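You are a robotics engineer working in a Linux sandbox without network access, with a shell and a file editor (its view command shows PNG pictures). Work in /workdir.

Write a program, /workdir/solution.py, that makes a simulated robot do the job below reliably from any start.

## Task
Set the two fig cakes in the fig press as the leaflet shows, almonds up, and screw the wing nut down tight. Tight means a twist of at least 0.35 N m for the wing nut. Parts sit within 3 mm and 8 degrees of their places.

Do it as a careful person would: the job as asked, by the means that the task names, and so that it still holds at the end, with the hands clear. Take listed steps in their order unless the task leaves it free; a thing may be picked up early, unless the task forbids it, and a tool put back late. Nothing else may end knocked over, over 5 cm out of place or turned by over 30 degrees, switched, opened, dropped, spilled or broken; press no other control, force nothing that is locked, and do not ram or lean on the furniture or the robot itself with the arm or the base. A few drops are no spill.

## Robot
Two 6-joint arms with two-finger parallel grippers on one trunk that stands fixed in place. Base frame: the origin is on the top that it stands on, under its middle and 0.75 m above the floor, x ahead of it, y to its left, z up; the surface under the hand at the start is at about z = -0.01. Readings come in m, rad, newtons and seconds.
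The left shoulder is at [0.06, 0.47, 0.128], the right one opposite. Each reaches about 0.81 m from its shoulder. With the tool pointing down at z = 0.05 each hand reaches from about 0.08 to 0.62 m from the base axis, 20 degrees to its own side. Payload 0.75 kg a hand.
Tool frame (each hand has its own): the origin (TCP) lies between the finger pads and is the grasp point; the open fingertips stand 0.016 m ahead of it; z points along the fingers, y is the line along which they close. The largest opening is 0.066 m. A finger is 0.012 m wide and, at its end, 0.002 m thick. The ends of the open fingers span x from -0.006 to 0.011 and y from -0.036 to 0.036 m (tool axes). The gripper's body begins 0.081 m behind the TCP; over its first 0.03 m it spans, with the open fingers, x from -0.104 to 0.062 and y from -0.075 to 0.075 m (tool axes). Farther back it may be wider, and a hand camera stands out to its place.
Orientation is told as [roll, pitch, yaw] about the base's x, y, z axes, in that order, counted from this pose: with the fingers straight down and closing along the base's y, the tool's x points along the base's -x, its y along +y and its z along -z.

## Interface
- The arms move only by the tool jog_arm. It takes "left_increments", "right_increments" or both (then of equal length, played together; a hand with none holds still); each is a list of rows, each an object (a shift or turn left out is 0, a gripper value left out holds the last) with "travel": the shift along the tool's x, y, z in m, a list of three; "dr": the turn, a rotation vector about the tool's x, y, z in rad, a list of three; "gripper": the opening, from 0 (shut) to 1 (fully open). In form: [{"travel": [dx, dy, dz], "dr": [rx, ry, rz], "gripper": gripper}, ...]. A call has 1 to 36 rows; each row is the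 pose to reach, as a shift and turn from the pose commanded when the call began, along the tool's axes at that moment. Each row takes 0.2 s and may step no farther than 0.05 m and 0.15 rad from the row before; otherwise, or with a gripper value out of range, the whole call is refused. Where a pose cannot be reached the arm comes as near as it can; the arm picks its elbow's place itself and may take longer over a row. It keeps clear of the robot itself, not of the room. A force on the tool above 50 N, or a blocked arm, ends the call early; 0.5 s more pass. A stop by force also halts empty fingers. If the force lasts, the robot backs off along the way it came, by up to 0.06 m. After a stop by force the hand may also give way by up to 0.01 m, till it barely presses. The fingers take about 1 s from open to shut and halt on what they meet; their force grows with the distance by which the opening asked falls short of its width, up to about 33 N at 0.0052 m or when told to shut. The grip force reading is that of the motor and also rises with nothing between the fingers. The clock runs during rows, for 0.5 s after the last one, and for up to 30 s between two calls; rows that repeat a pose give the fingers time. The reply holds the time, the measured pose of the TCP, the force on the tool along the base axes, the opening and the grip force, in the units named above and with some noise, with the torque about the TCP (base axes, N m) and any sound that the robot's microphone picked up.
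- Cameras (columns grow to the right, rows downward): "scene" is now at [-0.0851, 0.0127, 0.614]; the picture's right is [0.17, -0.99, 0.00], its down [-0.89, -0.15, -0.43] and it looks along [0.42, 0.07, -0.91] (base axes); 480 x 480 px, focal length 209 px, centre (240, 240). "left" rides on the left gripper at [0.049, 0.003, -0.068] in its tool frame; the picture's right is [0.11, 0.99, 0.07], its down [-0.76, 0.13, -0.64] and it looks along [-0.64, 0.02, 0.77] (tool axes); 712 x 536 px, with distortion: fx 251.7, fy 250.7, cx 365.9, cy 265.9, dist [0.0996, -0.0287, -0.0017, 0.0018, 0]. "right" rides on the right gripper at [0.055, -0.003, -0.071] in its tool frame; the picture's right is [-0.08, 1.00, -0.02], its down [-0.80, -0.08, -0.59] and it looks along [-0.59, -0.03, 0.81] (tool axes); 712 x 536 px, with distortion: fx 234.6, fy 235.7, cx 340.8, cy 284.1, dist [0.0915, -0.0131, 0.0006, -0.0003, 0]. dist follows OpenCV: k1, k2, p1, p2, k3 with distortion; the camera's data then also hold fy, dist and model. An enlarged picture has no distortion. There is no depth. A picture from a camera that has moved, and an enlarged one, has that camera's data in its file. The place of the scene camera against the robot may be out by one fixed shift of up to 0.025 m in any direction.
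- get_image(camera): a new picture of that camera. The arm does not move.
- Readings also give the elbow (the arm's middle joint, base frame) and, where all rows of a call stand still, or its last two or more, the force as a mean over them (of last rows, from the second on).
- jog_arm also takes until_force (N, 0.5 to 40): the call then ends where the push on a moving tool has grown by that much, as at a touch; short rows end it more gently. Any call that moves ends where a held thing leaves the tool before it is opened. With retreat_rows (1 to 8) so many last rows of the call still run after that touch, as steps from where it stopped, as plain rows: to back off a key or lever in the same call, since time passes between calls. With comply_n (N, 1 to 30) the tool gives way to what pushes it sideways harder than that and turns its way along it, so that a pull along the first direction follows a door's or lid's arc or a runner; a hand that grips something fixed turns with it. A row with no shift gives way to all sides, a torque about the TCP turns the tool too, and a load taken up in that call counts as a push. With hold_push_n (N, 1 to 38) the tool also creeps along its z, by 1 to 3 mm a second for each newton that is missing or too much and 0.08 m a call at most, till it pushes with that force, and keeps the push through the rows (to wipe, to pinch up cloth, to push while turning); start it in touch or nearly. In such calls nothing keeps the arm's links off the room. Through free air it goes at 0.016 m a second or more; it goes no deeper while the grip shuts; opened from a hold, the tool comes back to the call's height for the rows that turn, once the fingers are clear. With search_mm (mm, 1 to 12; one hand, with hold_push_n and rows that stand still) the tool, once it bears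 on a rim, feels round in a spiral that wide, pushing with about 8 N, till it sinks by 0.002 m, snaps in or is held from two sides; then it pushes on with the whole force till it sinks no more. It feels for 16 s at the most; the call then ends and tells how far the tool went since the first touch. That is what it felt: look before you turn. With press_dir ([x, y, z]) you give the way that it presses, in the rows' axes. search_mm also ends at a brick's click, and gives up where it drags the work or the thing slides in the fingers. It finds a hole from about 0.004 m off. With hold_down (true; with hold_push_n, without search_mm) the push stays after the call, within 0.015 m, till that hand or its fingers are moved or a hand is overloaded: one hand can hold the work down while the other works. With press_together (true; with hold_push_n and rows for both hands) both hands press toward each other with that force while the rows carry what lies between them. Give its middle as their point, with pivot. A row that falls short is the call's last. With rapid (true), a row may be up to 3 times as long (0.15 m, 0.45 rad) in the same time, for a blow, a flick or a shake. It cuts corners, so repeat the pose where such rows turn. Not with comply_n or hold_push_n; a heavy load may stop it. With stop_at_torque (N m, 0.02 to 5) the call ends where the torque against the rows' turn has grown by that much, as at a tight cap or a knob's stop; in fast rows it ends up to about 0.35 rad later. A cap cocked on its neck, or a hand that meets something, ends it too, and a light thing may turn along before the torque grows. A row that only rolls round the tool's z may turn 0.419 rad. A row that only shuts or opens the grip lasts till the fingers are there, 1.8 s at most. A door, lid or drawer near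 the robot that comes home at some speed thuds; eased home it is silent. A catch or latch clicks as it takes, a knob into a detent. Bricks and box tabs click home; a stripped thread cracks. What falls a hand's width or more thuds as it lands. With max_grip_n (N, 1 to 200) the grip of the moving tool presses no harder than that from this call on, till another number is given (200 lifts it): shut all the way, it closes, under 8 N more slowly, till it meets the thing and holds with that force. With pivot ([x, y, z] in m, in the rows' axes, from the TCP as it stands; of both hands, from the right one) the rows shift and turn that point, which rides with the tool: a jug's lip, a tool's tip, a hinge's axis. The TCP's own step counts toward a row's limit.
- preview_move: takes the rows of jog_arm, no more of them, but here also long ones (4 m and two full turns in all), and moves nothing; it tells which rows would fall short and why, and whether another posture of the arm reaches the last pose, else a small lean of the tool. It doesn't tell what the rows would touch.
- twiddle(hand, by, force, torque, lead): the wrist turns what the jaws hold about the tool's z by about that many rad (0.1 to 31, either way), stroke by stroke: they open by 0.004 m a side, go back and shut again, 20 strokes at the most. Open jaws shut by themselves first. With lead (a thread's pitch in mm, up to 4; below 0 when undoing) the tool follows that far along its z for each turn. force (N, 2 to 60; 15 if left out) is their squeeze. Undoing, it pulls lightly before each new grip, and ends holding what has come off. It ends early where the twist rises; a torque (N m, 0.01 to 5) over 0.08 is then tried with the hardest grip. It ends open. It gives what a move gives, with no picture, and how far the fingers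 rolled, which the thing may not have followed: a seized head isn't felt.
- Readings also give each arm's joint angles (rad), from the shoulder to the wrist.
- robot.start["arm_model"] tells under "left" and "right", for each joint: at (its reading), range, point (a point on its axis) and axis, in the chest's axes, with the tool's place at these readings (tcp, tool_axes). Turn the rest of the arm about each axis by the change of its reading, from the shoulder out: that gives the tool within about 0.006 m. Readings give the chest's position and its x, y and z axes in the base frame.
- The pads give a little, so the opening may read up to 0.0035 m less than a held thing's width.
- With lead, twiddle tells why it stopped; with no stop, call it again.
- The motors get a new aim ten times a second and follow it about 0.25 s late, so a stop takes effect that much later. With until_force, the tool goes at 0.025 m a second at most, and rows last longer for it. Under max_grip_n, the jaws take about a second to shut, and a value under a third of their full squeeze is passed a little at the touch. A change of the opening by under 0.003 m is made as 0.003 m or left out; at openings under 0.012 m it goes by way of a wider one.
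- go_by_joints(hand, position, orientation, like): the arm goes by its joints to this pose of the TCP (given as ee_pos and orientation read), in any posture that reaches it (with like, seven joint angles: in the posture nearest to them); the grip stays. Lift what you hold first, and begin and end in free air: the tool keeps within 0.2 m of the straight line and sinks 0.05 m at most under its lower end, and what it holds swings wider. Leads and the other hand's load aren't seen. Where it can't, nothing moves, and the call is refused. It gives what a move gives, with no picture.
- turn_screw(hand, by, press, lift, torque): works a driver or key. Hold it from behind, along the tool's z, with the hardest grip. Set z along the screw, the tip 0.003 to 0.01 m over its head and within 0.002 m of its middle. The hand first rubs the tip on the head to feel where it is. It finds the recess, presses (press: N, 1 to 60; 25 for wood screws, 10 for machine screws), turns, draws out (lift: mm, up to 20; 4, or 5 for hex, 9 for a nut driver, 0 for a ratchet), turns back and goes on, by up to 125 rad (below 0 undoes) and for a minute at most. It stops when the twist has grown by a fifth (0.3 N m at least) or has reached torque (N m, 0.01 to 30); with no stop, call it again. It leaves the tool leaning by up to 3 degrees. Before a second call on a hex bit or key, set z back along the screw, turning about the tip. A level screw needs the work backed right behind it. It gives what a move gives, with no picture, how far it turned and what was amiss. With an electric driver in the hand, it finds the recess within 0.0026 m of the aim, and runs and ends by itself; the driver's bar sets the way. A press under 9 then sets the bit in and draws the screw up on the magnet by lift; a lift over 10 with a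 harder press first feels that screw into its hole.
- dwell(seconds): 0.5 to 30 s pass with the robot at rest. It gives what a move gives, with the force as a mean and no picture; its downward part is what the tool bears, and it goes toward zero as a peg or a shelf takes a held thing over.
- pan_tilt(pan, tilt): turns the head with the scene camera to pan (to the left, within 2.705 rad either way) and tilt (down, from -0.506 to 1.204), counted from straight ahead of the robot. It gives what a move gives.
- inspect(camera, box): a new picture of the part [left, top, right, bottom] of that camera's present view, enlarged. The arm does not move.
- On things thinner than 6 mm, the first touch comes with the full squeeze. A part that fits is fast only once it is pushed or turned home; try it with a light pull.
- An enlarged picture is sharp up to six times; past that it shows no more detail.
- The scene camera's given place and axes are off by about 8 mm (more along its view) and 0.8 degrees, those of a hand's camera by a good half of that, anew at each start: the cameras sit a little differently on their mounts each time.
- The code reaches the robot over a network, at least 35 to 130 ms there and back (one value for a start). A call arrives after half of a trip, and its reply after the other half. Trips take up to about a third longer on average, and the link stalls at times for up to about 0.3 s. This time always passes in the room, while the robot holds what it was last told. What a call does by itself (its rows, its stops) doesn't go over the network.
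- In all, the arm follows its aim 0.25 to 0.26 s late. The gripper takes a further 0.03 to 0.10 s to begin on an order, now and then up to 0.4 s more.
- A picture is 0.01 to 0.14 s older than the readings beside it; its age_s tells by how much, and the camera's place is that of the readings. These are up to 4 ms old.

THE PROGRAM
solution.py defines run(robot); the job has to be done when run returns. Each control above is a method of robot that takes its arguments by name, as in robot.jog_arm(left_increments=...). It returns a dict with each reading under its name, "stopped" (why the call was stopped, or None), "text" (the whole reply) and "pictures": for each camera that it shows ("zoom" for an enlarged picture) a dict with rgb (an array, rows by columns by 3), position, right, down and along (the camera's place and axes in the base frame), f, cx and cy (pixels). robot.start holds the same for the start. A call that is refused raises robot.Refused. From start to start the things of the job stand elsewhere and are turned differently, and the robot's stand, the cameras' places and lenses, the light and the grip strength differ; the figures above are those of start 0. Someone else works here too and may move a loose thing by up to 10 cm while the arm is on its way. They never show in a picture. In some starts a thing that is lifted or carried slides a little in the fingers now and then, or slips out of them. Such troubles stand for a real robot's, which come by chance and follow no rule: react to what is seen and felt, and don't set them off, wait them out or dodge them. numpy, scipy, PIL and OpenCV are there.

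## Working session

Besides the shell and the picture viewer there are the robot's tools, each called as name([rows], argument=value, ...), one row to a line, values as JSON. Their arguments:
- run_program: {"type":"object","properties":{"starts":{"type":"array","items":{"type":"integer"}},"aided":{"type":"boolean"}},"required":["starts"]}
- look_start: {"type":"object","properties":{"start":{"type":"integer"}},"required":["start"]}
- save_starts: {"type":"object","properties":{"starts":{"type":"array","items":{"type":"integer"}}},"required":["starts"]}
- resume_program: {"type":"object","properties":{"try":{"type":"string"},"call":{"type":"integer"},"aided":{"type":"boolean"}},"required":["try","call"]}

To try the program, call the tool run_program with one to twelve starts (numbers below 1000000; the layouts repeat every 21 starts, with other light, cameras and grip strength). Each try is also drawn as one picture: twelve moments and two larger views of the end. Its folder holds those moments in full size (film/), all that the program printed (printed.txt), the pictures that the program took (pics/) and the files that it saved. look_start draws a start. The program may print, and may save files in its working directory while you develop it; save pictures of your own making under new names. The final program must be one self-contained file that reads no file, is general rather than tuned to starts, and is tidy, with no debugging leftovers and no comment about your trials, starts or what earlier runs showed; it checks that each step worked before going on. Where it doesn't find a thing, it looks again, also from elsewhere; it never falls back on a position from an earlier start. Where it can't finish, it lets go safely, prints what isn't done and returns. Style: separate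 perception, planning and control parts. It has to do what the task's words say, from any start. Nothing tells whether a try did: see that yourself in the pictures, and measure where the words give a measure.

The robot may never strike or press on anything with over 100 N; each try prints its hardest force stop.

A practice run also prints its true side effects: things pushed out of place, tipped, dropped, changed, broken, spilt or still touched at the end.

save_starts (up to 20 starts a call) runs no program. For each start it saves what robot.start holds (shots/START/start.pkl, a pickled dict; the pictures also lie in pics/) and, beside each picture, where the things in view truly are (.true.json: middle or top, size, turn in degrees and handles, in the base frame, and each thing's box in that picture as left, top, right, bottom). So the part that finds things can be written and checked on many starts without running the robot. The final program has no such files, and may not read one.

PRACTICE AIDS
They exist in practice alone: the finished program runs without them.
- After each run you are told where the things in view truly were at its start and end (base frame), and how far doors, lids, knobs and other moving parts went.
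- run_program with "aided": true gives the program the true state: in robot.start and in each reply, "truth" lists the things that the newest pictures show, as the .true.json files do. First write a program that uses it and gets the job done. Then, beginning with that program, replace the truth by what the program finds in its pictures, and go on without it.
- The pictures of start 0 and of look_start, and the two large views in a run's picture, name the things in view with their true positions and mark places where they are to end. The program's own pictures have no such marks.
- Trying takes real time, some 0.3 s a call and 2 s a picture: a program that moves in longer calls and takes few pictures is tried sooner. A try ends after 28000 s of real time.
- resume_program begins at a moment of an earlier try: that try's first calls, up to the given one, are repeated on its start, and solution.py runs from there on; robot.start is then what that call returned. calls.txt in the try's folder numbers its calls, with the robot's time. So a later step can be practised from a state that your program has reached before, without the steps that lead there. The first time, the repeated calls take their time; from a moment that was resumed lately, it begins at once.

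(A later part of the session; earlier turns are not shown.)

```bash
cd /workdir && cat src/40_plan.py
```

```text
# ======================================================================================
# Planning
# ======================================================================================

def skin(solids, spacing):
    """Points, in m, along the edges and just under the faces of solids drawn in mm."""
    points = []
    for solid in solids:
        lines = [np.linspace(low, high, int((high - low) / spacing) + 2)
                 for low, high in zip(solid.corners.min(axis=0), solid.corners.max(axis=0))]
        grid = np.stack(np.meshgrid(*lines), axis=-1).reshape(-1, 3)
        points += [grid[np.abs(solid.distance(grid)) < 0.15 * spacing], solid.corners]
    return MM * np.vstack(points)


BODY_POINTS = skin(HAND_BODY + [HAND_CAMERA], 9)


def hand_points(width):
    lines = [line for finger in hand_shape(width)[:4] for line in finger.lines]
    tips = np.vstack([finger.corners[:4] for finger in hand_shape(width + 3 * MM)[:2]])
    return np.vstack([MM * tips, MM * dotted(lines, 7)[0], BODY_POINTS])


class Relief:
    """A height map of the table, against which the hand and its load are kept clear.

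    Ground far from everything that was seen counts as taken up by unknown things. The map is kept
    widened by several margins; in the last, which is for travel, the robot's body is swollen too.
    """

    CELL, CORNER, SHAPE = 2 * MM, np.array([-0.3, -0.85]), (600, 850)
    MARGINS = np.array([2, 5, 9, 14, 22]) * MM
    UNKNOWN_HEIGHT, KNOWN_BORDER, BODY_SWELL = 0.17, 0.12, 1.15

    def __init__(self, world, without=None):
        self.table = world.table
        hull = self.cells(world.ground())[:, ::-1].astype(np.int32)
        away = cv2.distanceTransform(cv2.fillConvexPoly(np.ones(self.SHAPE, np.uint8), hull, 0),
                                     cv2.DIST_L2, 3) * self.CELL
        self.heights = (world.table + self.UNKNOWN_HEIGHT * (away > self.KNOWN_BORDER)).astype(np.float32)
        for thing in world.things:
            if thing is not without:
                self._draw(thing)
        if without is not None:
            foot = without.corners()[:, 2].min()
            self.heights[np.abs(self.heights - foot) < 5 * MM] = foot
        self.widened = [self._widen(margin) for margin in self.MARGINS]
        for part in ROBOT_BODY:
            self._draw(replace(part, scale=self.BODY_SWELL))
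        self.widened.append(self._widen(self.MARGINS[-1]))

    def _widen(self, margin):
        size = 2 * round(margin / self.CELL) + 1
        return cv2.dilate(self.heights, cv2.getStructuringElement(cv2.MORPH_ELLIPSE, (size, size)))

    def cells(self, points):
        return np.clip((points[..., :2] - self.CORNER) / self.CELL + 0.5,
                       0, np.array(self.SHAPE) - 1).astype(int)

    def _draw(self, thing):
        for solid in thing.solids:
            cells = self.cells(thing.outward(solid.corners))
            part = tuple(slice(low, high + 1) for low, high in zip(cells.min(axis=0), cells.max(axis=0)))
            places = self.CORNER + self.CELL * np.mgrid[part].reshape(2, -1).T
            below = np.insert(places, 2, -0.2, axis=1)
            enter, leave = solid.span(thing.inward(below), thing.inward(below + UP), 0.0)
            tops = np.where(leave > enter, leave - 0.2, -1).reshape(self.heights[part].shape)
            self.heights[part] = np.maximum(self.heights[part], tops)

    def under(self, points, level=0):
        """The greatest height within one of the margins of each point."""
        return self.widened[level].take(self.cells(points) @ (self.SHAPE[1], 1))

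    def lifts(self, tools, points, levels=range(len(MARGINS))):
        """How far each tool pose has to rise to keep each margin; fingertips may come close."""
        spots = carry(tools, points)
        cells = self.cells(spots) @ (self.SHAPE[1], 1)
        share = np.clip((FINGER_TIP[-1] * MM - points[:, 2]) / 0.08, 0.02, 1)
        return np.array([(self.widened[level].take(cells) + self.MARGINS[level] * share
                          - spots[..., 2]).max(axis=-1) for level in levels])

    def travel_lift(self, tools, points, gap=18 * MM):
        spots = carry(tools, points)
        return (self.under(spots, -1) + gap - spots[..., 2]).max(axis=-1, initial=0)


@dataclass
class Hold:
    """Where the pads take a part (mm), along which of its axes they close, and on what width."""

    point: tuple
    axis: int
    width: float
    cost: float = 0.0


HOLDS = {
    "mould": [Hold((0, 0, 34), 0, 58.8)],
    "cake": [Hold((0, 0, 21), 0, 50), Hold((0, 0, 14), 0, 50, 1.5)],
    "follower": [Hold((0, 0, 35), 1, 39.8), Hold((0, 0, 28), 0, 30, 0.3)],
    "bar": [Hold((0, 0, 11), 1, 20), *[Hold((x, 0, 11), 1, 20, 1.5) for x in 18 * SIDES]],
    "spring": [Hold((0, 0, 22), 0, 17.4), Hold((0, 0, 15), 0, 17.4, 1.0)],
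    "washer": [Hold((0, 0, 2), 0, 26), Hold((0, 0, 6.9), 0, 26, 0.5), Hold((0, 0, 8), 0, 26, 1.2)],
    "nut": [Hold((-2.5, 0, 9.5), 1, 20), Hold((0, 0, 17), 0, 54, 9.0), Hold((0, 4, 17), 0, 54, 9.5)],
}
PAD = np.array([2.5, 0, 10]) * MM
GRASP_LEANS = np.unique(np.outer(SIDES, (0, 10, 20, 30, 40, 50, 65, 80, 95, 110, 130, 145))) * DEG
ALIKE_UPSIDE_DOWN = ("mould", "bar", "spring", "washer")


@dataclass
class Grasp:
    frame: np.ndarray
    width: float
    cost: float = 0.0

    @property
    def opening(self):
        return min(self.width + 12 * MM, OPENING)


@dataclass
class Seat:
    """Where a part is to go: its pose, the height over it at which the part first meets what
    guides it, and the greatest height from which it may be let go."""

    frame: np.ndarray
    entry: float = 0.0
    drop: float = 0.0
    plumb: bool = False

    def holds(self, thing):
        """Whether a part sits in the seat, as nearly as pictures can tell."""
        error = inverse(self.frame) @ thing.frame
        tilt = abs(wrap(tilt_of(error), np.pi * (1 if thing.kind in ALIKE_UPSIDE_DOWN else 2)))
        spin = abs(wrap(yaw_of(error), np.pi)) * (thing.kind in ("follower", "bar"))
        away = np.linalg.norm(thing.middle() - thing.at(self.frame).middle())
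        return away < 4.5 * MM and tilt < 7 * DEG and spin < 6 * DEG


@dataclass
class Move:
    cost: float
    hand: str = None
    grasp: Grasp = None
    seat: Seat = None


def grasps_of(thing):
    size, closing = thing.scale * MM, (about(2, np.pi / 2), np.eye(3))
    return [Grasp(pose(np.multiply(hold.point, size), closing[hold.axis] @ about(1, lean) @ TOOL_DOWN) @ pose(-PAD),
                  hold.width * size, hold.cost) for hold in HOLDS[thing.kind] for lean in GRASP_LEANS]


def twins(kind):
    """The motions, in a part's own frame, after which it fills the same space."""
    step = 180 if PERIODS[kind] == np.pi else 15
    turns = pose(rotation=about(2, np.arange(0, 360, step) * DEG))
    if kind not in ALIKE_UPSIDE_DOWN:
        return turns
    flip = pose((0, 0, SHAPES[kind][0].corners[:, 2].max() * MM), about(0, np.pi))
    return np.concatenate([turns, turns @ flip])


def righted(thing):
    """A part that is left on the table as it comes to rest: if it leans but little, on its foot."""
    axis = thing.frame[:3, 2] * np.sign(thing.frame[2, 2])
    pivot = min(thing.corners(), key=lambda corner: corner[2])
    tip = unit(np.cross(axis, UP)) * np.arccos(min(axis[2], 1)) * (axis[2] > 0.85)
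    return thing.at(pose(pivot, turn(tip)) @ pose(-pivot) @ thing.frame)


def reach_cost(kin, tools):
    """Grows as the arm is stretched out or nears a limit; infinite where it does not reach."""
    q = kin.solve(tools)
    spare = kin.spare(q)
    cost = 4 * np.maximum(1.1 - q[..., 2], 0) ** 2 + 8 * np.maximum(0.35 - spare, 0) ** 2
    return np.where((spare > 0.08) & (q[..., 2] > 0.3) & (q[..., 4] > 0.3), cost, np.inf)


def body_cost(kin, tools, points):
    """Grows as the robot, by its own readings, takes the hand to come too near its body."""
    cost = np.zeros(len(tools))
    for part in ROBOT_BODY:
        if np.linalg.norm(tools[:, :3, 3] - part.position, axis=1).min() < 0.24:
            spots = carry(kin.flawless.tool(np.nan_to_num(kin.solve(tools))), points)
            cost += (np.maximum(16 * MM - part.distance(spots).min(axis=1), 0) / (3 * MM)) ** 2
    return cost


class Planner:
    """Chooses the hand, the grasp and, where one move will not do, a place to set a part down."""

    TIGHTNESS_COSTS = np.array([5.0, 2.2, 1.0, 0.35, 0.0])
    HOVER, RELAY_COST, FAIR_COST = 0.035, 2.0, 14.0

    def __init__(self, world, arms, thing):
        self.world, self.arms, self.thing = world, arms, thing
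        self.relief = Relief(world, without=thing)
        self.twins = twins(thing.kind)
        self.twins[:, :3, 3] *= thing.scale

    def rate(self, seat, grasp):
        """For a part at a seat: the tool's poses, and each hand's costs for them."""
        tools = seat.frame @ self.twins @ grasp.frame
        lean = np.arccos(np.clip(-tools[:, 2, 2], -1, 1))
        cost = np.where(lean < (8 if seat.plumb else 62) * DEG, (lean / (32 * DEG)) ** 2, np.inf)
        for failed in self.world.failed_grips:
            cost += 3 * (np.linalg.norm((tools - failed)[:, :3] * (0.03, 0.03, 0.03, 1), axis=(1, 2)) < 0.016)
        costs = np.array([cost + np.maximum(reach_cost(kin, tools),
                                            reach_cost(kin, raised(tools, seat.entry + self.HOVER)))
                          + 0.02 * np.abs(np.nan_to_num(kin.solve(tools)[:, 5]))
                          for kin in map(self.arms.get, HANDS)])
        some = np.isfinite(costs).any(axis=0)
        if some.any():
            points = hand_points(grasp.opening)
            lifts = np.maximum(self.relief.lifts(tools[some], points), 0)
            options = np.where(lifts <= seat.drop, self.TIGHTNESS_COSTS[:, None] + 20 * lifts, np.inf)
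            costs[:, some] += options.min(axis=0) + [body_cost(self.arms[hand], tools[some], points[::5])
                                                     for hand in HANDS]
            tools[some] = raised(tools[some], np.choose(options.argmin(axis=0), lifts))
        return tools, costs

    def best_tool(self, hand, seat, grasp):
        """The best pose of a hand to leave the part at a seat."""
        tools, costs = self.rate(seat, grasp)
        costs = costs[HANDS.index(hand)]
        if np.isinf(costs.min()):
            raise Trouble(f"the {self.thing.kind} cannot be set down as it is held")
        return tools[costs.argmin()]

    def _table(self, seat, grasps):
        """Costs by grasp, hand and twin."""
        return np.array([self.rate(seat, grasp)[1] + grasp.cost / 2 for grasp in grasps])

    def _best(self, grasps, taking, putting, seat):
        costs = taking.min(axis=2) + putting.min(axis=2)
        index, hand = np.unravel_index(costs.argmin(), costs.shape)
        twin = self.twins[taking[index, hand].argmin()]
        return Move(costs.min(), HANDS[hand], replace(grasps[index], frame=twin @ grasps[index].frame), seat)

    def _free_places(self, rotation, near, count):
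        """Free places on the bare table, by how near they are to the farthest of some points."""
        model = self.world.resting(self.thing.kind, rotation)
        round_ = PERIODS[model.kind] != np.pi and abs(rotation[2, 2]) > 0.99
        yaws = np.arange(0, 1 if round_ else 180 if rotation[2, 2] > 0.99 else 360, 20) * DEG
        spots = np.mgrid[0.06:0.5:0.012, -0.3:0.3:0.012, 0:1].reshape(3, -1).T
        frames = (pose(spots[:, None], about(2, yaws)) @ model.frame).reshape(-1, 4, 4)
        outline = carry(frames, skin(model.solids, 12)[::2] * model.scale)
        crowded = [self.relief.under(outline, level).max(axis=1) > self.world.table + 5.5 * MM
                   for level in (2, 4)]
        far = np.linalg.norm(frames[:, None, :2, 3] - np.array(near)[:, :2], axis=-1).max(axis=1)
        far = np.where(crowded[0], np.inf, far + 0.03 * crowded[1])
        for _ in range(count):
            best = frames[far.argmin()]
            if np.isfinite(far.min()):
                yield Seat(best, drop=7 * MM if model.kind == "washer" else 1 * MM)
            far[np.linalg.norm((frames - best)[:, :3] * (0.03, 0.03, 0.03, 1), axis=(1, 2)) < 0.025] = np.inf

    def place_near(self, hand, tool, grasp):
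        """A free place at which a hand can leave the part as it holds it."""
        options = [(self.rate(place, grasp)[1][HANDS.index(hand)].min() + 3 * number, place)
                   for number, rotation in enumerate(rests(self.thing.kind)[:2])
                   for near in ([tool[:3, 3]], [tool[:3, 3], self.arms[hand].shoulder])
                   for place in self._free_places(rotation, near, 25)]
        cost, place = min(options, key=lambda option: option[0], default=(np.inf, None))
        if np.isinf(cost):
            raise Trouble(f"there is no free place for the {self.thing.kind}")
        return place

    def open_ground(self, hand):
        """An upright pose of a hand, just over the table, as far from everything as can be."""
        room = cv2.distanceTransform((self.relief.heights < self.world.table + MM).astype(np.uint8), cv2.DIST_L2, 3)
        spots = np.mgrid[0.1:0.45:0.01, -0.45:0.45:0.01, 0:1].reshape(3, -1).T
        tools = pose(spots + (self.world.table + 22 * MM) * UP, TOOL_DOWN)
        costs = reach_cost(self.arms[hand], tools) - room[tuple(self.relief.cells(spots).T)]
        return tools[costs.argmin()]

    def _relay_stages(self):
        """Sets of places at which to leave the part on its way, each a step farther from the seat:
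        upright, leaning so that it drops onto its foot, and on its side."""
        kind, tilt = self.thing.kind, min(map(tilt_of, self.thing.frame @ self.twins))
        stages = [[np.eye(3)], [about(axis, 20 * DEG) for axis in range(1 + (PERIODS[kind] == np.pi))],
                  list(filter(on_its_side, rests(kind)))]
        spots = [([kin.shoulder for kin in self.arms.values()], 24), ([self.thing.position], 12)]
        for rotations in stages[:3 if tilt > 0.5 else 1]:
            yield [place for rotation in rotations for near, count in spots
                   for place in self._free_places(rotation, near, count)]

    def next_move(self, seat, hands=HANDS):
        """The best move of the part to its seat, or else toward it, by one of some hands."""
        grasps = grasps_of(self.thing)
        taking = self._table(Seat(self.thing.frame), grasps)
        taking[:, [hand not in hands for hand in HANDS]] = np.inf
        finishing = self._table(seat, grasps)
        best = self._best(grasps, taking, finishing, seat)
        for places in self._relay_stages() if best.cost > taking.min() + finishing.min() + self.RELAY_COST else ():
            for place in places:
                retaking = self._table(Seat(righted(self.thing.at(place.frame)).frame), grasps)
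                onward = self._best(grasps, retaking, finishing, None).cost
                putting = self._table(place, grasps) + self.RELAY_COST + onward
                best = min(best, self._best(grasps, taking, putting, place), key=lambda move: move.cost)
                finishing = np.minimum(finishing, putting)
            if best.cost < self.FAIR_COST:
                break
        if np.isinf(best.cost):
            raise Trouble(f"there is no way to move the {self.thing.kind}")
        return best


def route(kin, start, target, relief, points):
    """Joint angles along which the hand and its load pass clear of everything to a pose,
    or to the lowest clear place over it."""
    shares = np.linspace(0, 1, 41)
    direct = kin.tool(start + shares[:, None] * (kin.solve(target) - start))
    outward = unit((direct[:, :3, 3] - kin.shoulder) * LEVEL)
    best, least = None, np.inf
    for bulge in (0, -0.04, -0.09, -0.15, -0.22, 0.05, 0.1) if not np.isnan(direct).any() else ():
        tools = shifted(direct, bulge * np.sin(np.pi * shares)[:, None] * outward)
        lifts = relief.travel_lift(tools, points)
        along = np.cumsum(np.linalg.norm(np.diff(tools[:, :3, 3], axis=0, prepend=tools[:1, :3, 3]), axis=1)
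                          + 1 * MM)
        lifts = np.max(lifts - 1.2 * np.maximum(np.abs(along - along[:, None]) - 0.01, 0), axis=1)
        last = relief.travel_lift(target, points)
        tools = np.concatenate([raised(tools[0], np.linspace(0, lifts[0], 5)), raised(tools, lifts),
                                raised(target, np.linspace(lifts[-1], last, 5))])
        path = kin.solve(tools)
        length = np.linalg.norm(np.diff(tools[:, :3, 3], axis=0) * (1, 1, 2), axis=1).sum()
        if kin.spare(path).min() > 0.02 and path[:, 2].min() > 0.2 and length < least:
            best, least = path[1:], length
    if best is None:
        raise Trouble("there is no clear way for the arm")
    return best


def viewpoints(kin, tool, camera, thing, riders, others, relief, points):
    """Two clear poses near a tool pose from which its camera sees a thing well, at an angle.

    The camera is given in the tool's frame, as are the riders: the hand and its load.
    """
    tools = shifted(tool, np.mgrid[-0.075:0.08:0.025, -0.075:0.08:0.025, 0:1].reshape(3, -1).T)
    tools = raised(tools, relief.travel_lift(tools, points))
    tools = tools[np.isfinite(reach_cost(kin, tools))]
    if len(tools) < 2:
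        raise Trouble(f"there is no place from which to look at the {thing.kind}")
    eyes, scores = (tools @ camera.frame)[:, :3, 3], []
    for option, eye in zip(tools, eyes):
        outline = thing.outline(eye, thing.radius() / MM / 6)[0]
        local = carry(inverse(option), outline)
        pixels, seen = camera.project(local)
        seen &= np.all((pixels > 25) & (pixels < camera.size - 25), axis=1)
        for rider in riders:
            seen &= ~rider.hides(local, camera.eye, 4.0)
        for other in others:
            seen &= ~other.hides(outline, eye)
        detour = np.linalg.norm((option - tool)[:2, 3])
        scores.append(seen.mean() ** 2 / (np.linalg.norm(eye - thing.middle()) + 0.5 * detour))
    sights = unit(eyes - thing.middle())
    angles = np.minimum(np.linalg.norm(sights - sights[:, None], axis=-1), 0.45)
    pair = np.unravel_index(np.argmax(np.outer(scores, scores) * angles), angles.shape)
    return sorted(tools[list(pair)], key=lambda option: -np.linalg.norm((option - tool)[:3, 3]))
```

```bash
cd /workdir && cat src/70_press.py && cat exp/debug.py && cat exp/drop.py && cat /tmp/w1.py && cat /tmp/ly3.py && cat tools/load.py
```

```text
# ======================================================================================
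# Control: putting parts into the press
# ======================================================================================

class Fitter(Worker):
    """Guides a held part into its seat, and sees whether it sits there."""

    def aim_at_seat(self, arm, place):
        """Looks at what will guide the load, and tells the seat as this arm's camera sees it."""
        world = self.world
        seat = place.seat(world.base)
        tool = raised(self.tool_for(arm, seat), 20 * MM)
        if place.kind == "mould":
            views = self.look(arm, replace(world.base, solids=boss(place.x)), tool, 45 * MM)
            world.move_press(self.refit(world.base, views, freedom(1.5 * MM, 1 * MM, yaw=0.5 * DEG)))
            return place.seat(world.base)
        if place.x:
            guide = min((thing for thing in world.press if thing.kind == "mould"),
                        key=lambda thing: np.linalg.norm(thing.position - seat.frame[:3, 3]))
            meant = guide.at(replace(PLACES[0], x=place.x).seat(world.base).frame)
        else:
            guide = meant = replace(world.base, kind="stud", solids=STUD_TIP)
        found = self.refit(guide, self.look(arm, guide, tool), freedom(1.5 * MM, 1 * MM))
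        return replace(seat, frame=shifted(seat.frame, found.middle() - meant.middle()))

    def present(self, arm, place):
        """Brings the load just over what guides it; tells its seat, and the tool's pose to let go at."""
        seat = self.aim_at_seat(arm, place)
        for last in (False, True):
            tool = self.tool_for(arm, seat)
            entry = raised(tool, seat.entry - self.fall(arm, tool, seat))
            self.travel(arm, raised(entry, 20 * MM))
            if not last:
                self.see_load(arm)
        arm.approach(raised(entry, 1.5 * MM), free=7 * MM, within=0.4 * MM)
        return seat, tool

    def insert(self, arm, place):
        for _ in range(3):
            seat, tool = self.present(arm, place)
            beyond = 1.5 * MM * (self.fall(arm, tool, seat) < 0.5 * MM)
            if arm.press_down(raised(tool, -beyond), gentle=8 * MM) < 5.5 * MM:
                thing = self.let_go(arm)
                thing.frame = shifted(thing.frame, thing.at(seat.frame).middle() - thing.middle())
                self.travel(arm, arm.goal)
                return self.check(arm, thing, seat, arm.goal)
            self.back_out(arm)
        raise Trouble(f"the {place.kind} did not go in")

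    def check(self, arm, thing, seat, tool, least_quality=0.0):
        """Looks, from near a tool pose, whether a loose part sits in its seat or has stuck over it."""
        arm.open_to(OPENING)
        views = self.look(arm, thing, tool, 20 * MM)
        try:
            found = self.recognise(thing, views, freedom(1 * MM, 1.5 * MM, 1.5 * DEG, 3 * DEG))
        except Trouble:
            doubt = freedom(1.5 * MM, 3 * MM, 8 * DEG, 10 * DEG)
            turns = pose(rotation=about(2, np.arange(0, PERIODS[thing.kind] or 0.1, 30 * DEG)))
            guesses = [thing.at(raised(thing.frame @ spin, height)) for spin in turns
                       for height in np.arange(0, seat.entry + 5 * MM, 7 * MM)]
            found = self.recognise(best_fit(guesses, views, doubt, self.neighbours(thing)), views, doubt / 2, thing)
        if found.quality < least_quality:
            raise Trouble(f"the {thing.kind} is not seen in its place")
        thing.frame = found.frame
        if not seat.holds(thing):
            raise Trouble(f"the {thing.kind} does not sit in its place")
        self.world.loose.remove(thing)
        self.world.press.append(thing)


class Screwer(Fitter):
    """Runs the wing nut down and tightens it."""

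    # Readings of the twist, in N m. They take in the wrist's own friction, and the stack under
    # the nut settles, so they lie well over the twist that counts as tight.
    SEATED, ENOUGH, HELD, AIM = 0.15, 0.55, 0.78, 0.95
    PUSH = 26

    @staticmethod
    def nut_tool(arm, nut):
        """The upright pose around the nut's hub from which the wrist has room to turn it."""
        hub = pose(nut.outward((0, 0, 9.5)) + PAD[2] * UP, about(2, yaw_of(nut.frame)) @ TOOL_DOWN)
        roll = arm.kin.solve(hub)[5]
        return hub @ pose(rotation=about(2, wrap(roll + 1.15, np.pi) - 1.15 - roll))

    def see_nut(self, nut, views, doubt):
        """The nut as pictures show it, also where it has not turned along with the fingers."""
        doubt, others = np.vstack([doubt, freedom(yaw=8 * DEG)]), self.neighbours(nut)
        turned = best_fit(map(nut.at, nut.frame @ pose(rotation=about(2, np.arange(0, 180, 15) * DEG))),
                          views, doubt, others)
        expected = best_fit([nut], views, doubt, others)
        return self.refit(turned if turned.quality > expected.quality + 0.03 else expected, views, doubt / 2, nut)

    def find_nut(self, arm, nut):
        """Looks at the nut from above; where it has shifted, so has the whole press."""
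        views = self.look(arm, nut, raised(self.nut_tool(arm, nut), 45 * MM), 20 * MM)
        found = self.see_nut(nut, views, freedom(3 * MM, 1.5 * MM))
        base = self.world.base
        self.world.move_press(base.at(shifted(base.frame, (found.position - nut.position) * LEVEL)))
        nut.frame = found.frame

    def nut_is_down(self):
        washer, nut = self.world.press[-2:]
        return (nut.position - washer.middle())[2] < 6.5 * MM

    def screw(self, arm, nut):
        """Turns the nut until it holds the twist, and once more if it is not then seen down on the washer."""
        arm.open_to(OPENING)
        self.find_nut(arm, nut)
        times_held = 0
        for _ in range(5):
            self.travel(arm, raised(self.nut_tool(arm, nut), 40 * MM))
            arm.approach(self.nut_tool(arm, nut), free=27 * MM)
            try:
                self.run_down(arm, nut)
                times_held += self.tighten(arm)
            finally:
                arm.give_way()
                arm.push_down(0)
                arm.open_to(OPENING)
            arm.rise(35 * MM)
            self.find_nut(arm, nut)
            if times_held >= (1 if self.nut_is_down() else 2):
                return
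        raise Trouble("the nut does not get tight")

    def run_down(self, arm, nut):
        """Turns the nut, in half turns, until it bears; its wings pass between the open fingers."""
        for _ in range(20):
            arm.grip(GRIP_FORCES["nut"])
            if not 12 * MM < arm.width < 24 * MM:
                raise Trouble("the fingers did not close on the nut")
            start = arm.angles[5]
            arm.push_down(self.PUSH / 2)
            bears = arm.twist(1.4 - start, PITCH / 2, stop_at_torque=self.SEATED)
            turned = arm.angles[5] - start
            nut.frame = nut.frame @ pose(-turned / (2 * np.pi) * PITCH * UP, about(2, -turned))
            if bears:
                return
            arm.push_down(0)
            arm.open_to(OPENING)
            if arm.twist(arm.kin.solve(self.nut_tool(arm, nut))[5] - arm.wanted[5], stop_at_torque=0.1):
                raise Trouble("the open fingers met the nut")
            found = self.see_nut(nut, [self.glance(arm, nut)], freedom(1 * MM, 0.7 * MM))
            nut.frame = shifted(found.frame, -np.clip(found.position - nut.position, -1 * MM, 1 * MM))
            arm.settle(self.nut_tool(arm, nut))
        raise Trouble("the nut does not come to bear")

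    def press_yaw(self, arm):
        """How far the press is seen to be turned from where it is known to stand."""
        bar = next(thing for thing in self.world.press if thing.kind == "bar")
        found = fit(bar, [self.glance(arm, bar)], freedom(level=2 * MM, yaw=4 * DEG), self.neighbours(bar))
        return wrap(yaw_of(found.frame) - yaw_of(bar.frame))

    def tighten(self, arm):
        """Turns on in small steps, pushing down so that the press stays put; tells whether the twist held."""
        arm.grip(200)
        arm.push_down(self.PUSH)
        yaw, strained, twists = self.press_yaw(arm), 0.0, []
        while arm.wanted[5] < 2.9:
            if arm.reading("wrist_torque")[2] > self.AIM:
                arm.rest(1.5)
                if arm.reading("wrist_torque")[2] > self.HELD:
                    return True
            twists.append(arm.reading("wrist_torque")[2])
            if strained > 7 * DEG:
                strained = 0.0
                if abs(self.press_yaw(arm) - yaw) > 4 * DEG:
                    return np.median(twists[-3:]) > self.ENOUGH
            before = arm.angles[5]
            if arm.twist(np.clip((self.AIM - twists[-1]) * 6, 1, 4) * DEG):
                break
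            strained += (arm.angles[5] - before) * (twists[-1] > 0.3)
        return False




# ---- development harness ----
import pickle, time, sys, traceback, functools
np.set_printoptions(precision=1, suppress=True, linewidth=200)
DBG = dict(n=0, calls=0, depth=0, fits=[], t0=time.time())
def log(*a): print('%4d' % DBG['calls'], ' ' * DBG['depth'], *a, flush=True)
def dpose(a, b):
    return 'd=%s r=%s' % ((b.middle() - a.middle()) / MM, turn_vector(b.frame[:3, :3] @ a.frame[:3, :3].T) / DEG)
def ddraw(v, t, others):
    im = (255 * (v.rgb[..., ::-1] / 255.) ** 0.8).astype(np.uint8).copy()
    p, _ = t.outline(v.eye, max(1.0, t.radius() / MM / 25)); px, s = v.project(p)
    for o in list(others) + v.riders: s &= ~o.hides(p, v.eye)
    for u in px[s]: cv2.circle(im, tuple(int(x) for x in np.round(u * 16)), 18, (0, 255, 0), -1, cv2.LINE_AA, 4)
    return im
def lean_view(v):
    w = copy.copy(v); w.__dict__.pop('slopes', None); w.rgb = cv2.imencode('.jpg', v.rgb, [1, 95])[1]; return w
def state(arm, tag):
    log(tag, 'tool', arm.tool[:3, 3] / MM, 'miss', arm.miss() / MM, 'q6 %.0f' % (arm.angles[5] / DEG), 'lag %.1f' % ((arm.aim - arm.angles)[5] / DEG), 'F', arm.reading('force'), 'T', arm.reading('wrist_torque').round(2).tolist(), 'w %.1f' % (arm.width / MM))
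def nut_truth(robot, hand):
    r = robot.get_image(camera=hand); T = r['truth']
    T = T if isinstance(T, list) else sum((v if isinstance(v, list) else v.get('things', []) for v in T.values() if isinstance(v, (list, dict))), [])
    log('TRUTH', [(t['name'][-4:], t['centre'], t['yaw'], t['tilt'], t['foot_top_z']) for t in T if t['name'] in ('wing nut', 'press base', 'brass washer')])
def install():
    G = globals(); fit0 = fit
    def fit1(thing, views, freedom, others=(), **k):
        out = fit0(thing, views, freedom, others, **k)
        if views[0].size[0] > 500 and thing.kind != 'fingers' and not k:
            DBG['n'] += 1
            log('fit#%d %s q=%.2f %s' % (DBG['n'], thing.kind, out.quality, dpose(thing, out)))
            cv2.imwrite('f%03d.jpg' % DBG['n'], np.hstack([cv2.resize(ddraw(v, out, [o for o in others if o is not thing]), (712, 536)) for v in views]))
            DBG['fits'].append((DBG['n'], copy.copy(thing), [lean_view(v) for v in views], freedom, [copy.copy(o) for o in others if o is not thing], copy.copy(out)))
        return out
    G['fit'] = fit1
    def wrap_(cls, name, before=None, after=None):
        if not hasattr(cls, name): return
        f = getattr(cls, name)
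        def g(self, *a, **k):
            if before: log(name, before(self, *a, **k))
            DBG['depth'] += 1
            try: r = f(self, *a, **k)
            finally: DBG['depth'] -= 1
            if after: log(name, '->', after(self, r))
            return r
        setattr(cls, name, g)
    TR = []
    def trace(self, r):
        s = ' '.join('%.0f:%.1f/%.1f/%.0f' % t for t in TR); TR.clear(); return '%s | %s F=%s' % ('' if r is None else np.round(r / MM, 1), s, self.reading('force'))
    s0 = Arm.slide
    def s1(self, *a, **k):
        s0(self, *a, **k); m = self.miss() / MM; TR.append((self.goal[2, 3] / MM, np.hypot(*m[:2]), -m[2], self.reading('force')[2]))
    Arm.slide = s1
    for n in ('approach', 'press_down', 'rise', 'wiggle'): wrap_(Arm, n, None, trace)
    wrap_(Calibration, 'polish', None, lambda s, r: '%s %s %s' % ([len(s.matches[i][0]) if i in s.matches else 0 for i in range(len(s.shots))], *[s._arm_errors(h)[:6] / DEG for h in HANDS]))
    wrap_(Arm, 'twist', None, lambda a, r: 'z %.1f miss %s q6 %.0f Fz %.0f Tz %.2f w %.1f' % (a.tool[2, 3] / MM, a.miss() / MM, a.angles[5] / DEG, a.reading('force')[2], a.reading('wrist_torque')[2], a.width / MM))
    wrap_(Arm, 'grip', None, lambda s, r: 'w=%.1f f=%s' % (s.width / MM, s.reading('finger_force')))
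    wrap_(Planner, 'next_move', None, lambda s, m: '%s cost %.1f lean %.0f w %.1f to %s' % (m.hand, m.cost, np.degrees(np.arccos(-m.grasp.frame[2, 2])) * np.sign(m.grasp.frame[2, 0]), m.grasp.width / MM, m.seat.frame[:3, 3] / MM))
    wrap_(Job, 'fill', lambda s, p: '======== %s %s  t=%.0f cpu=%.0f' % (p.kind, p.x, time.time() - DBG['t0'], time.process_time()) + checkpoint(s, '%d' % DBG['calls']))
    wrap_(Job, 'finish', lambda s: checkpoint(s, '%d' % DBG['calls']), lambda s, r: 'nut at %s over washer %.1f' % (s.world.base.inward(s.world.press[-1].position), (s.world.press[-1].position - s.world.press[-2].middle())[2] / MM))
    wrap_(Job, 'recover', lambda s: checkpoint(s, '%d' % DBG['calls']))
    wrap_(Job, 'press_yaw', None, lambda s, r: '%.1f' % (r / DEG))
    wrap_(Job, 'tighten', None, lambda s, r: r)
    wrap_(Arm, 'push_down', lambda a, f: 'Tz %.2f Fz %.0f' % (a.reading('wrist_torque')[2], a.reading('force')[2]), lambda a, r: 'Tz %.2f Fz %.0f miss %s' % (a.reading('wrist_torque')[2], a.reading('force')[2], a.miss() / MM))
    h0 = Seat.holds
    def h1(s, t):
        e = inverse(s.frame) @ t.frame; r = h0(s, t)
        log('holds', t.kind, r, (t.middle() - t.at(s.frame).middle()) / MM, 'tilt %.1f spin %.1f' % (tilt_of(e) / DEG, wrap(yaw_of(e), np.pi) / DEG)); return r
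    Seat.holds = h1
    def t1(s, *a): Exception.__init__(s, *a); log('TROUBLE', *a, ' '.join('%.0f:%.1f/%.1f/%.0f' % t for t in TR[-12:])); TR.clear()
    Trouble.__init__ = t1
    wrap_(Job, 'see_load', None, lambda s, r: [(a.load.middle() / MM, a.load.frame[:3, 2] / DEG, 'w', a.width / MM) for a in s.arms.values() if a.load])
    wrap_(Job, 'aim_at_seat', None, lambda s, r: r.frame[:3, 3] / MM)
    for n in ('prepare', 'recover'):
        wrap_(Job, n, None, lambda s, r: 'scale %.3f table %.1f ' % (s.world.scale, s.world.table / MM) + ', '.join('%s %s t%.0f q%.2f' % (t.kind, np.round(t.middle() / MM).astype(int), tilt_of(t.frame) / DEG, t.quality) for t in (s.world.things[3:] if DBG["calls"] < 100 else s.world.loose[::-1] + s.world.press[:1])))
def checkpoint(job, name, extra=None):
    j = copy.copy(job); j.arms = {h: copy.copy(a) for h, a in job.arms.items()}; j.cameras = copy.copy(job.cameras); j.cameras.robot = None
    for a in j.arms.values(): a.robot = None
    c = j.cameras.calibration = copy.copy(job.cameras.calibration); c.shots = c.matches = c.reference = None
    c.top = View(dict(job.cameras.lenses['scene'], rgb=np.zeros((2, 2, 3))), c.top.frame)
    import io
    class P(pickle.Pickler):
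        def persistent_id(self, o): return o.__name__ if isinstance(o, type) and globals().get(o.__name__) is o else None
    with open('ck_%s.pkl' % name, 'wb') as f: P(f).dump((j, [e for e in extra or () if not isinstance(e, Arm)], DBG['calls']))
    return ''
def ddump(o, name):
    class P(pickle.Pickler):
        def persistent_id(self, o): return o.__name__ if isinstance(o, type) and globals().get(o.__name__) is o else None
    with open(name, 'wb') as f: P(f).dump(o)
def dload(name):
    class U(pickle.Unpickler):
        def persistent_load(self, n): return globals()[n]
    return U(open(name, 'rb')).load()
def restore(robot, name):
    job, extra, DBG['calls'] = dload(name); job.cameras.robot = robot
    for a in job.arms.values(): a.robot = robot
    return job, extra
class Spy:
    def __init__(self, robot): self.r = robot; self.start = robot.start; self.Refused = robot.Refused; self.scene = []
    def __getattr__(self, n):
        def f(**k):
            DBG['calls'] += 1; r = getattr(self.r, n)(**k)
            if k.get('camera') == 'scene':
                for p in r['pictures'].values(): self.scene.append((DBG['calls'], dict(p, rgb=cv2.imencode('.jpg', np.ascontiguousarray(p['rgb'], dtype=np.uint8), [1, 96])[1])))
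            odd = {key: v for key, v in r.items() if v and ('sound' in key or 'heard' in key or key == 'stopped' or 'short' in key)}
            odd.update({'text': l for l in r['text'].split('\n') if n != 'get_image' and n != 'inspect' and not l.startswith(('left', 'right', 'chest', 'head', 'clock', 'stopped'))})
            if odd: log('!!', n, odd)
            return r
        return f
Job.SETBACKS = 10
def main(robot): run_plain(robot)
run_plain = run
def run(robot):
    out = sys.stdout; sys.stdout = open('out.txt', 'w'); install(); spy = Spy(robot); pickle.dump({k: v for k, v in robot.start.items() if k != 'pictures'}, open('start.pkl', 'wb'))
    try: main(spy)
    except Exception: traceback.print_exc(file=sys.stdout)
    finally:
        log('end t=%.0f cpu=%.0f' % (time.time() - DBG['t0'], time.process_time())); ddump((DBG['fits'], spy.scene), 'fits.pkl'); sys.stdout = out
        print(''.join(l[:160].rstrip() + '\n' for l in open('out.txt').readlines()[-3:]))

def main(robot):
    rng = np.random.default_rng(int(abs(robot.start['left_force'][0] * 1e4 + robot.start['pictures']['scene']['f'] * 1e3)))
    todo = ['spring'] + list(rng.choice(['mould', 'cake', 'follower', 'bar', 'washer', 'nut'], 1)); log('DROPS', todo)
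    f0 = Arm.follow
    def follow(a, path, pace=0.03):
        if a.load and a.load.kind in todo and len(path) > 30 and np.linalg.norm((a.kin.tool(path[-1]) - a.goal)[:2, 3]) > 0.06:
            todo.remove(a.load.kind); k = int(rng.uniform(0.15, 1) * len(path)); kind = a.load.kind
            f0(a, path[:k], pace); log('DROP', kind, 'at', a.tool[:3, 3] / MM)
            a._jog([{"gripper": min(1.0, (a.width + 4 * MM) / OPENING)}] * 3); a._jog([{"gripper": 0.0}] * 4); a._call('dwell', seconds=3)
            for cam in ('scene', a.hand):
                T = robot.get_image(camera=cam)['truth']
                T = T if isinstance(T, list) else sum((v if isinstance(v, list) else v.get('things', []) for v in T.values() if isinstance(v, (list, dict))), [])
                log('TRUTH', [(t['centre'], t['yaw'], t['tilt']) for t in T if kind in t['name']])
            a._check_load()
        else: f0(a, path, pace)
    Arm.follow = follow; Job.SETBACKS = 16
    run_plain(robot)
exec(open('/workdir/tools/load.py').read())
for run,c,kind in (('036_start142',1108,'washer'),('036_start70',857,'nut')):
    job=dload('/workdir/runs/%s/ck_%d.pkl'%(run,c))[0]; w=job.world; t=[x for x in w.loose if x.kind==kind][0]; P=job.planner(t)
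    print(run,brief(t),'table %.1f'%(w.table/MM),'lowest %.1f'%(t.corners()[:,2].min()/MM))
    best=[]
    for g in grasps_of(t):
        tools=t.frame@P.twins@g.frame; lean=np.arccos(np.clip(-tools[:,2,2],-1,1)); pts=hand_points(g.opening)
        ok=(lean<62*DEG)&np.any([np.isfinite(reach_cost(k,tools)) for k in P.arms.values()],0)
        if ok.any():
            L=P.relief.lifts(tools[ok],pts)[0]; i=L.argmin(); sp=carry(tools[ok][i],pts); j=(P.relief.under(sp)-sp[:,2]).argmax()
            best.append((L[i]/MM,g.width/MM,lean[ok][i]/DEG,*pts[j]/MM,*sp[j]/MM))
    print(np.array(sorted(best)[:5]))
    try: m=P.next_move(job.open_places()[0].seat(w.base)); print(m.hand,m.cost)
    except Trouble as e: print(e)
    G=grasps_of(t); print('taking',P._table(Seat(t.frame),G).min(),'finishing',P._table(job.open_places()[0].seat(w.base),G).min())
exec(open('/workdir/tools/load.py').read())
import types
for run,n,thing,views,fr,others,out in dload('/tmp/lying_fits.pkl')[int(sys.argv[1])::2]:
    if not on_its_side(thing.frame) or run<'032': continue
    views=[unlean(v) for v in views]; w=Worker.__new__(Worker); w.neighbours=lambda t: others
    cam=pose(thing.middle()-unit(fr[-1,:3])*0.7); w.cameras=types.SimpleNamespace(calibration=types.SimpleNamespace(scene_camera=cam))
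    w.world=dload(glob.glob('/workdir/runs/%s/ck_*.pkl'%run)[0])[0].world 
    t0=time.time(); Q=[]; r0=w.recognise
    def r1(*a): f=r0(*a); Q.append(f.quality); return f
    w.recognise=r1
    try: w.locate(thing,views); thing.quality=Q[-1]; res='OK '+brief(thing)+' '+dpose(out,thing)
    except Trouble as e: res='no'
    print(run[2:],n,brief(out),'=>',res,'%.0fs'%(time.time()-t0),flush=True)
"""exec the current sources + debug harness in this namespace"""
import glob
for f in sorted(glob.glob('/workdir/src/*.py')) + ['/workdir/exp/debug.py']:
    exec(compile(open(f).read(), f, 'exec'), globals())
def unlean(v):
    if v.rgb.ndim != 3: v.rgb = cv2.imdecode(v.rgb, 1)
    return v
def fits_of(run):
    fits, scene = dload('/workdir/runs/%s/fits.pkl' % run)
    return {f[0]: (f[1], [unlean(v) for v in f[2]], *f[3:]) for f in fits}, [(n, dict(p, rgb=cv2.imdecode(p['rgb'], 1))) for n, p in scene]
import json, os
def pic(f):
    d = json.load(open(f[:-4] + '.json')); d['rgb'] = cv2.imread(f)[..., ::-1]; return d
def calib_inputs(run):
    """scene view, tiles, and for each hand (angles, view) of the calibration, from a run's pictures"""
    n = int(run.split('start')[1]); P = sorted(glob.glob('/workdir/runs/%s/pics/*.png' % run), key=lambda f: int(os.path.basename(f).split('_')[0]))
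    f = '/workdir/runs/%s/start.pkl' % run
    st = pickle.load(open(f if os.path.exists(f) else '/workdir/shots/%d/start.pkl' % n, 'rb'))
    kin = {h: Kinematics(st['arm_model'][h], st['chest position']) for h in HANDS}
    first = [i for i, f in enumerate(P) if f.endswith('left.png')][1]
    tiles = [View(pic(f)) for f in P[:first] if 'zoom' in f]; whole = View(pic([f for f in P if 'scene' in f][1])); shots = []
    for h in HANDS:
        tool = pose(st[h + '_ee_pos'], Rotation.from_euler('xyz', st[h + '_orientation']).as_matrix() @ TOOL_DOWN)
        views = [View(pic(f)) for f in P if f.endswith(h + '.png')]; mount = inverse(tool) @ views[0].told
        shots += [(h, kin[h].solve(v.told @ inverse(mount)), v) for v in views[1:]]
    return kin, whole, tiles, shots
def calibrated(run):
    """calibration, whole view and tiles of a run (cached)"""
    kin, whole, tiles, shots = calib_inputs(run); f = '/workdir/runs/%s/cal.pkl' % run
    if not os.path.exists(f):
        c = Calibration(kin, tiles)
        for h in HANDS: c.add(h, [s[1:] for s in shots if s[0] == h][:9])
        c.polish(); pickle.dump((c.scene_camera, c.table), open(f, 'wb'))
    cam, table = pickle.load(open(f, 'rb'))
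    for v in [whole] + tiles: v.frame = cam
    return table, whole, tiles
def show_top(top, things, name, lo, hi, zoom=2):
    a, b = [((np.array(p) - top.CORNER) / MM).astype(int) for p in (lo, hi)]
    im = cv2.resize(top.rgb[a[0]:b[0], a[1]:b[1], ::-1], None, fx=zoom, fy=zoom, interpolation=cv2.INTER_CUBIC); eye = top.frame[:3, 3]
    for t in things:
        p = t.outline(eye, 3.0)[0]; p = eye + (p - eye) * (eye[2] - top.height) / (eye[2] - p[:, 2:])
        for u in ((p[:, :2] - top.CORNER) / MM - a + .5) * zoom - .5: cv2.circle(im, (int(u[1]), int(u[0])), 1, (0, 255, 0), -1)
    cv2.imwrite(name, im[::-1, ::-1])
def recover_inputs(run, call):
    """job at a recover checkpoint and the top view that it then took"""
    job, _, _ = dload('/workdir/runs/%s/ck_%d.pkl' % (run, call)); scene = [(n, p) for n, p in fits_of(run)[1] if n > call]
    k = next((i for i in range(1, len(scene)) if scene[i][0] > scene[i - 1][0] + 1), len(scene))
    return job, TopView([View(p, job.cameras.calibration.scene_camera) for _, p in scene[:k]], job.world.table)
def brief(t): return '%s %s t%.0f q%.2f' % (t.kind, np.round(t.middle() / MM).astype(int), tilt_of(t.frame) / DEG, t.quality)
def first_top(run, job):
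    scene = fits_of(run)[1]; k = next((i for i in range(1, len(scene)) if scene[i][0] > scene[i - 1][0] + 1), len(scene))
    return TopView([View(p, job.cameras.calibration.scene_camera) for _, p in scene[1:k]], job.world.table)
```

```bash
cd /workdir && grep -n "TROUBLE\|TRUTH\|DROP\|recover ->" runs/036_start82/out.txt | cut -c1-260 | tail -50; ls runs/036_start82 | head -50 | tr '\n' ' '
```

```text
1:   0  DROPS ['spring', np.str_('nut')]
207: 656    DROP spring at [263.1 -40.5 155.4]
209: 660    TRUTH [([0.266, -0.039, 0.033], -15.0, 0)]
210: 661    TRUTH [([0.266, -0.039, 0.033], -15.0, 0)]
211: 661    TROUBLE the spring slipped out of the right hand 
214: 688  recover -> scale 0.989 table -9.5 spring [265 -39  33] t1 q0.56, washer [ 220 -203   12] t0 q0.73, nut [ 206 -272   10] t0 q0.62, base [260  57  74] t0 q0.51
227: 721    TROUBLE the spring slipped out of the right hand 
230: 748  recover -> scale 0.989 table -9.5 spring [235 -87   7] t7 q0.35, washer [ 220 -203   12] t0 q0.73, nut [ 206 -272   10] t0 q0.62, base [260  57  74] t0 q0.51
235: 755   TROUBLE the spring is not where it was expected 
238: 782  recover -> scale 0.989 table -9.5 spring [286  21  31] t12 q0.29, washer [ 220 -203   12] t0 q0.73, nut [ 206 -272   10] t0 q0.62, base [260  57  74] t0 q0.51
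240: 782    TROUBLE there is no way to move the spring 
244: 789   TROUBLE the spring is not where it was expected 
247: 816  recover -> scale 0.989 table -9.5 spring [233 -83   1] t81 q0.34, washer [ 220 -203   12] t0 q0.73, nut [ 206 -272   10] t0 q0.62, base [260  57  74] t0 q0.51
252: 824   TROUBLE the spring does not lie as it seemed to 
255: 852  recover -> scale 0.989 table -9.5 spring [347 -34  24] t96 q0.36, washer [ 220 -203   12] t0 q0.73, nut [ 206 -272   10] t0 q0.62, base [260  57  74] t0 q0.51
260: 859   TROUBLE the spring is not where it was expected 
263: 886  recover -> scale 0.989 table -9.5 spring [332 -34  31] t6 q0.48, washer [ 220 -203   12] t0 q0.73, nut [ 206 -272   10] t0 q0.62, base [260  57  74] t0 q0.51
268: 893   TROUBLE the spring is not where it was expected 
271: 920  recover -> scale 0.989 table -9.5 spring [412 233  15] t6 q0.28, washer [ 220 -203   12] t0 q0.73, nut [ 206 -272   10] t0 q0.62, base [260  57  74] t0 q0.51
276: 927   TROUBLE the spring is not where it was expected 
281: 961    TROUBLE the spring is not where it was expected 
284: 961    TROUBLE the spring is not seen in its place 
285: 973  recover -> scale 0.989 table -9.5 spring [-50  53   6] t2 q0.47, washer [ 220 -203   12] t0 q0.73, nut [ 206 -272   10] t0 q0.62, base [260  57  74] t0 q0.51
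290: 980   TROUBLE the spring is not where it was expected 
297:1022    TROUBLE the spring is not seen in its place 
298:1034  recover -> scale 0.989 table -9.5 spring [ 237 -170   13] t0 q0.29, washer [ 220 -203   12] t0 q0.73, nut [ 206 -272   10] t0 q0.62, base [260  57  74] t0 q0.51
303:1043   TROUBLE the spring is not where it was expected 
306:1070  recover -> scale 0.989 table -9.5 spring [333 -34  31] t6 q0.51, washer [ 220 -203   12] t0 q0.73, nut [ 206 -272   10] t0 q0.62, base [260  57  74] t0 q0.51
311:1077   TROUBLE the spring is not where it was expected 
317:1111    TROUBLE the spring is not seen in its place 
318:1123  recover -> scale 0.989 table -9.5 spring [265  24  30] t1 q0.28, washer [ 220 -203   12] t0 q0.73, nut [ 206 -272   10] t0 q0.62, base [260  57  74] t0 q0.51
320:1123    TROUBLE there is no way to move the spring 
324:1130   TROUBLE the spring does not lie as it seemed to 
327:1157  recover -> scale 0.989 table -9.5 spring [324 -38  25] t88 q0.30, washer [ 220 -203   12] t0 q0.73, nut [ 206 -272   10] t0 q0.62, base [260  57  74] t0 q0.51
329:1157    TROUBLE there is no way to move the spring 
333:1164   TROUBLE the spring does not lie as it seemed to 
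338:1198    TROUBLE the spring is not where it was expected 
341:1198    TROUBLE the spring is not seen in its place 
342:1210  recover -> scale 0.989 table -9.5 spring [-50  53   6] t2 q0.45, washer [ 220 -203   12] t0 q0.73, nut [ 206 -272   10] t0 q0.62, base [260  57  74] t0 q0.51
347:1217   TROUBLE the spring is not where it was expected 
354:1259    TROUBLE the spring is not seen in its place 
355:1271  recover -> scale 0.989 table -9.5 spring [-33  56   6] t5 q0.41, washer [ 220 -203   12] t0 q0.73, nut [ 206 -272   10] t0 q0.62, base [260  57  74] t0 q0.51
360:1278   TROUBLE the spring is not where it was expected 
364:1312  recover -> scale 0.989 table -9.5 spring [248 -74  -1] t88 q0.30, washer [ 220 -203   12] t0 q0.73, nut [ 206 -272   10] t0 q0.62, base [260  57  74] t0 q0.51
369:1319   TROUBLE the spring does not lie as it seemed to 
calls.txt ck_1034.pkl ck_1043.pkl ck_1070.pkl ck_1077.pkl ck_1123.pkl ck_1130.pkl ck_1157.pkl ck_1164.pkl ck_1210.pkl ck_1217.pkl ck_1271.pkl ck_1278.pkl ck_1312.pkl ck_157.pkl ck_225.pkl ck_295.pkl ck_359.pkl ck_425.pkl ck_545.pkl ck_626.pkl ck_661.pkl ck_688.pkl ck_721.pkl ck_748.pkl ck_755.pkl ck_782.pkl ck_789.pkl ck_816.pkl ck_824.pkl ck_83.pkl ck_852.pkl ck_859.pkl ck_886.pkl ck_893.pkl ck_920.pkl ck_927.pkl ck_973.pkl ck_980.pkl f001.jpg f002.jpg f003.jpg f004.jpg f005.jpg f006.jpg f007.jpg f008.jpg f009.jpg f010.jpg f011.jpg 
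```

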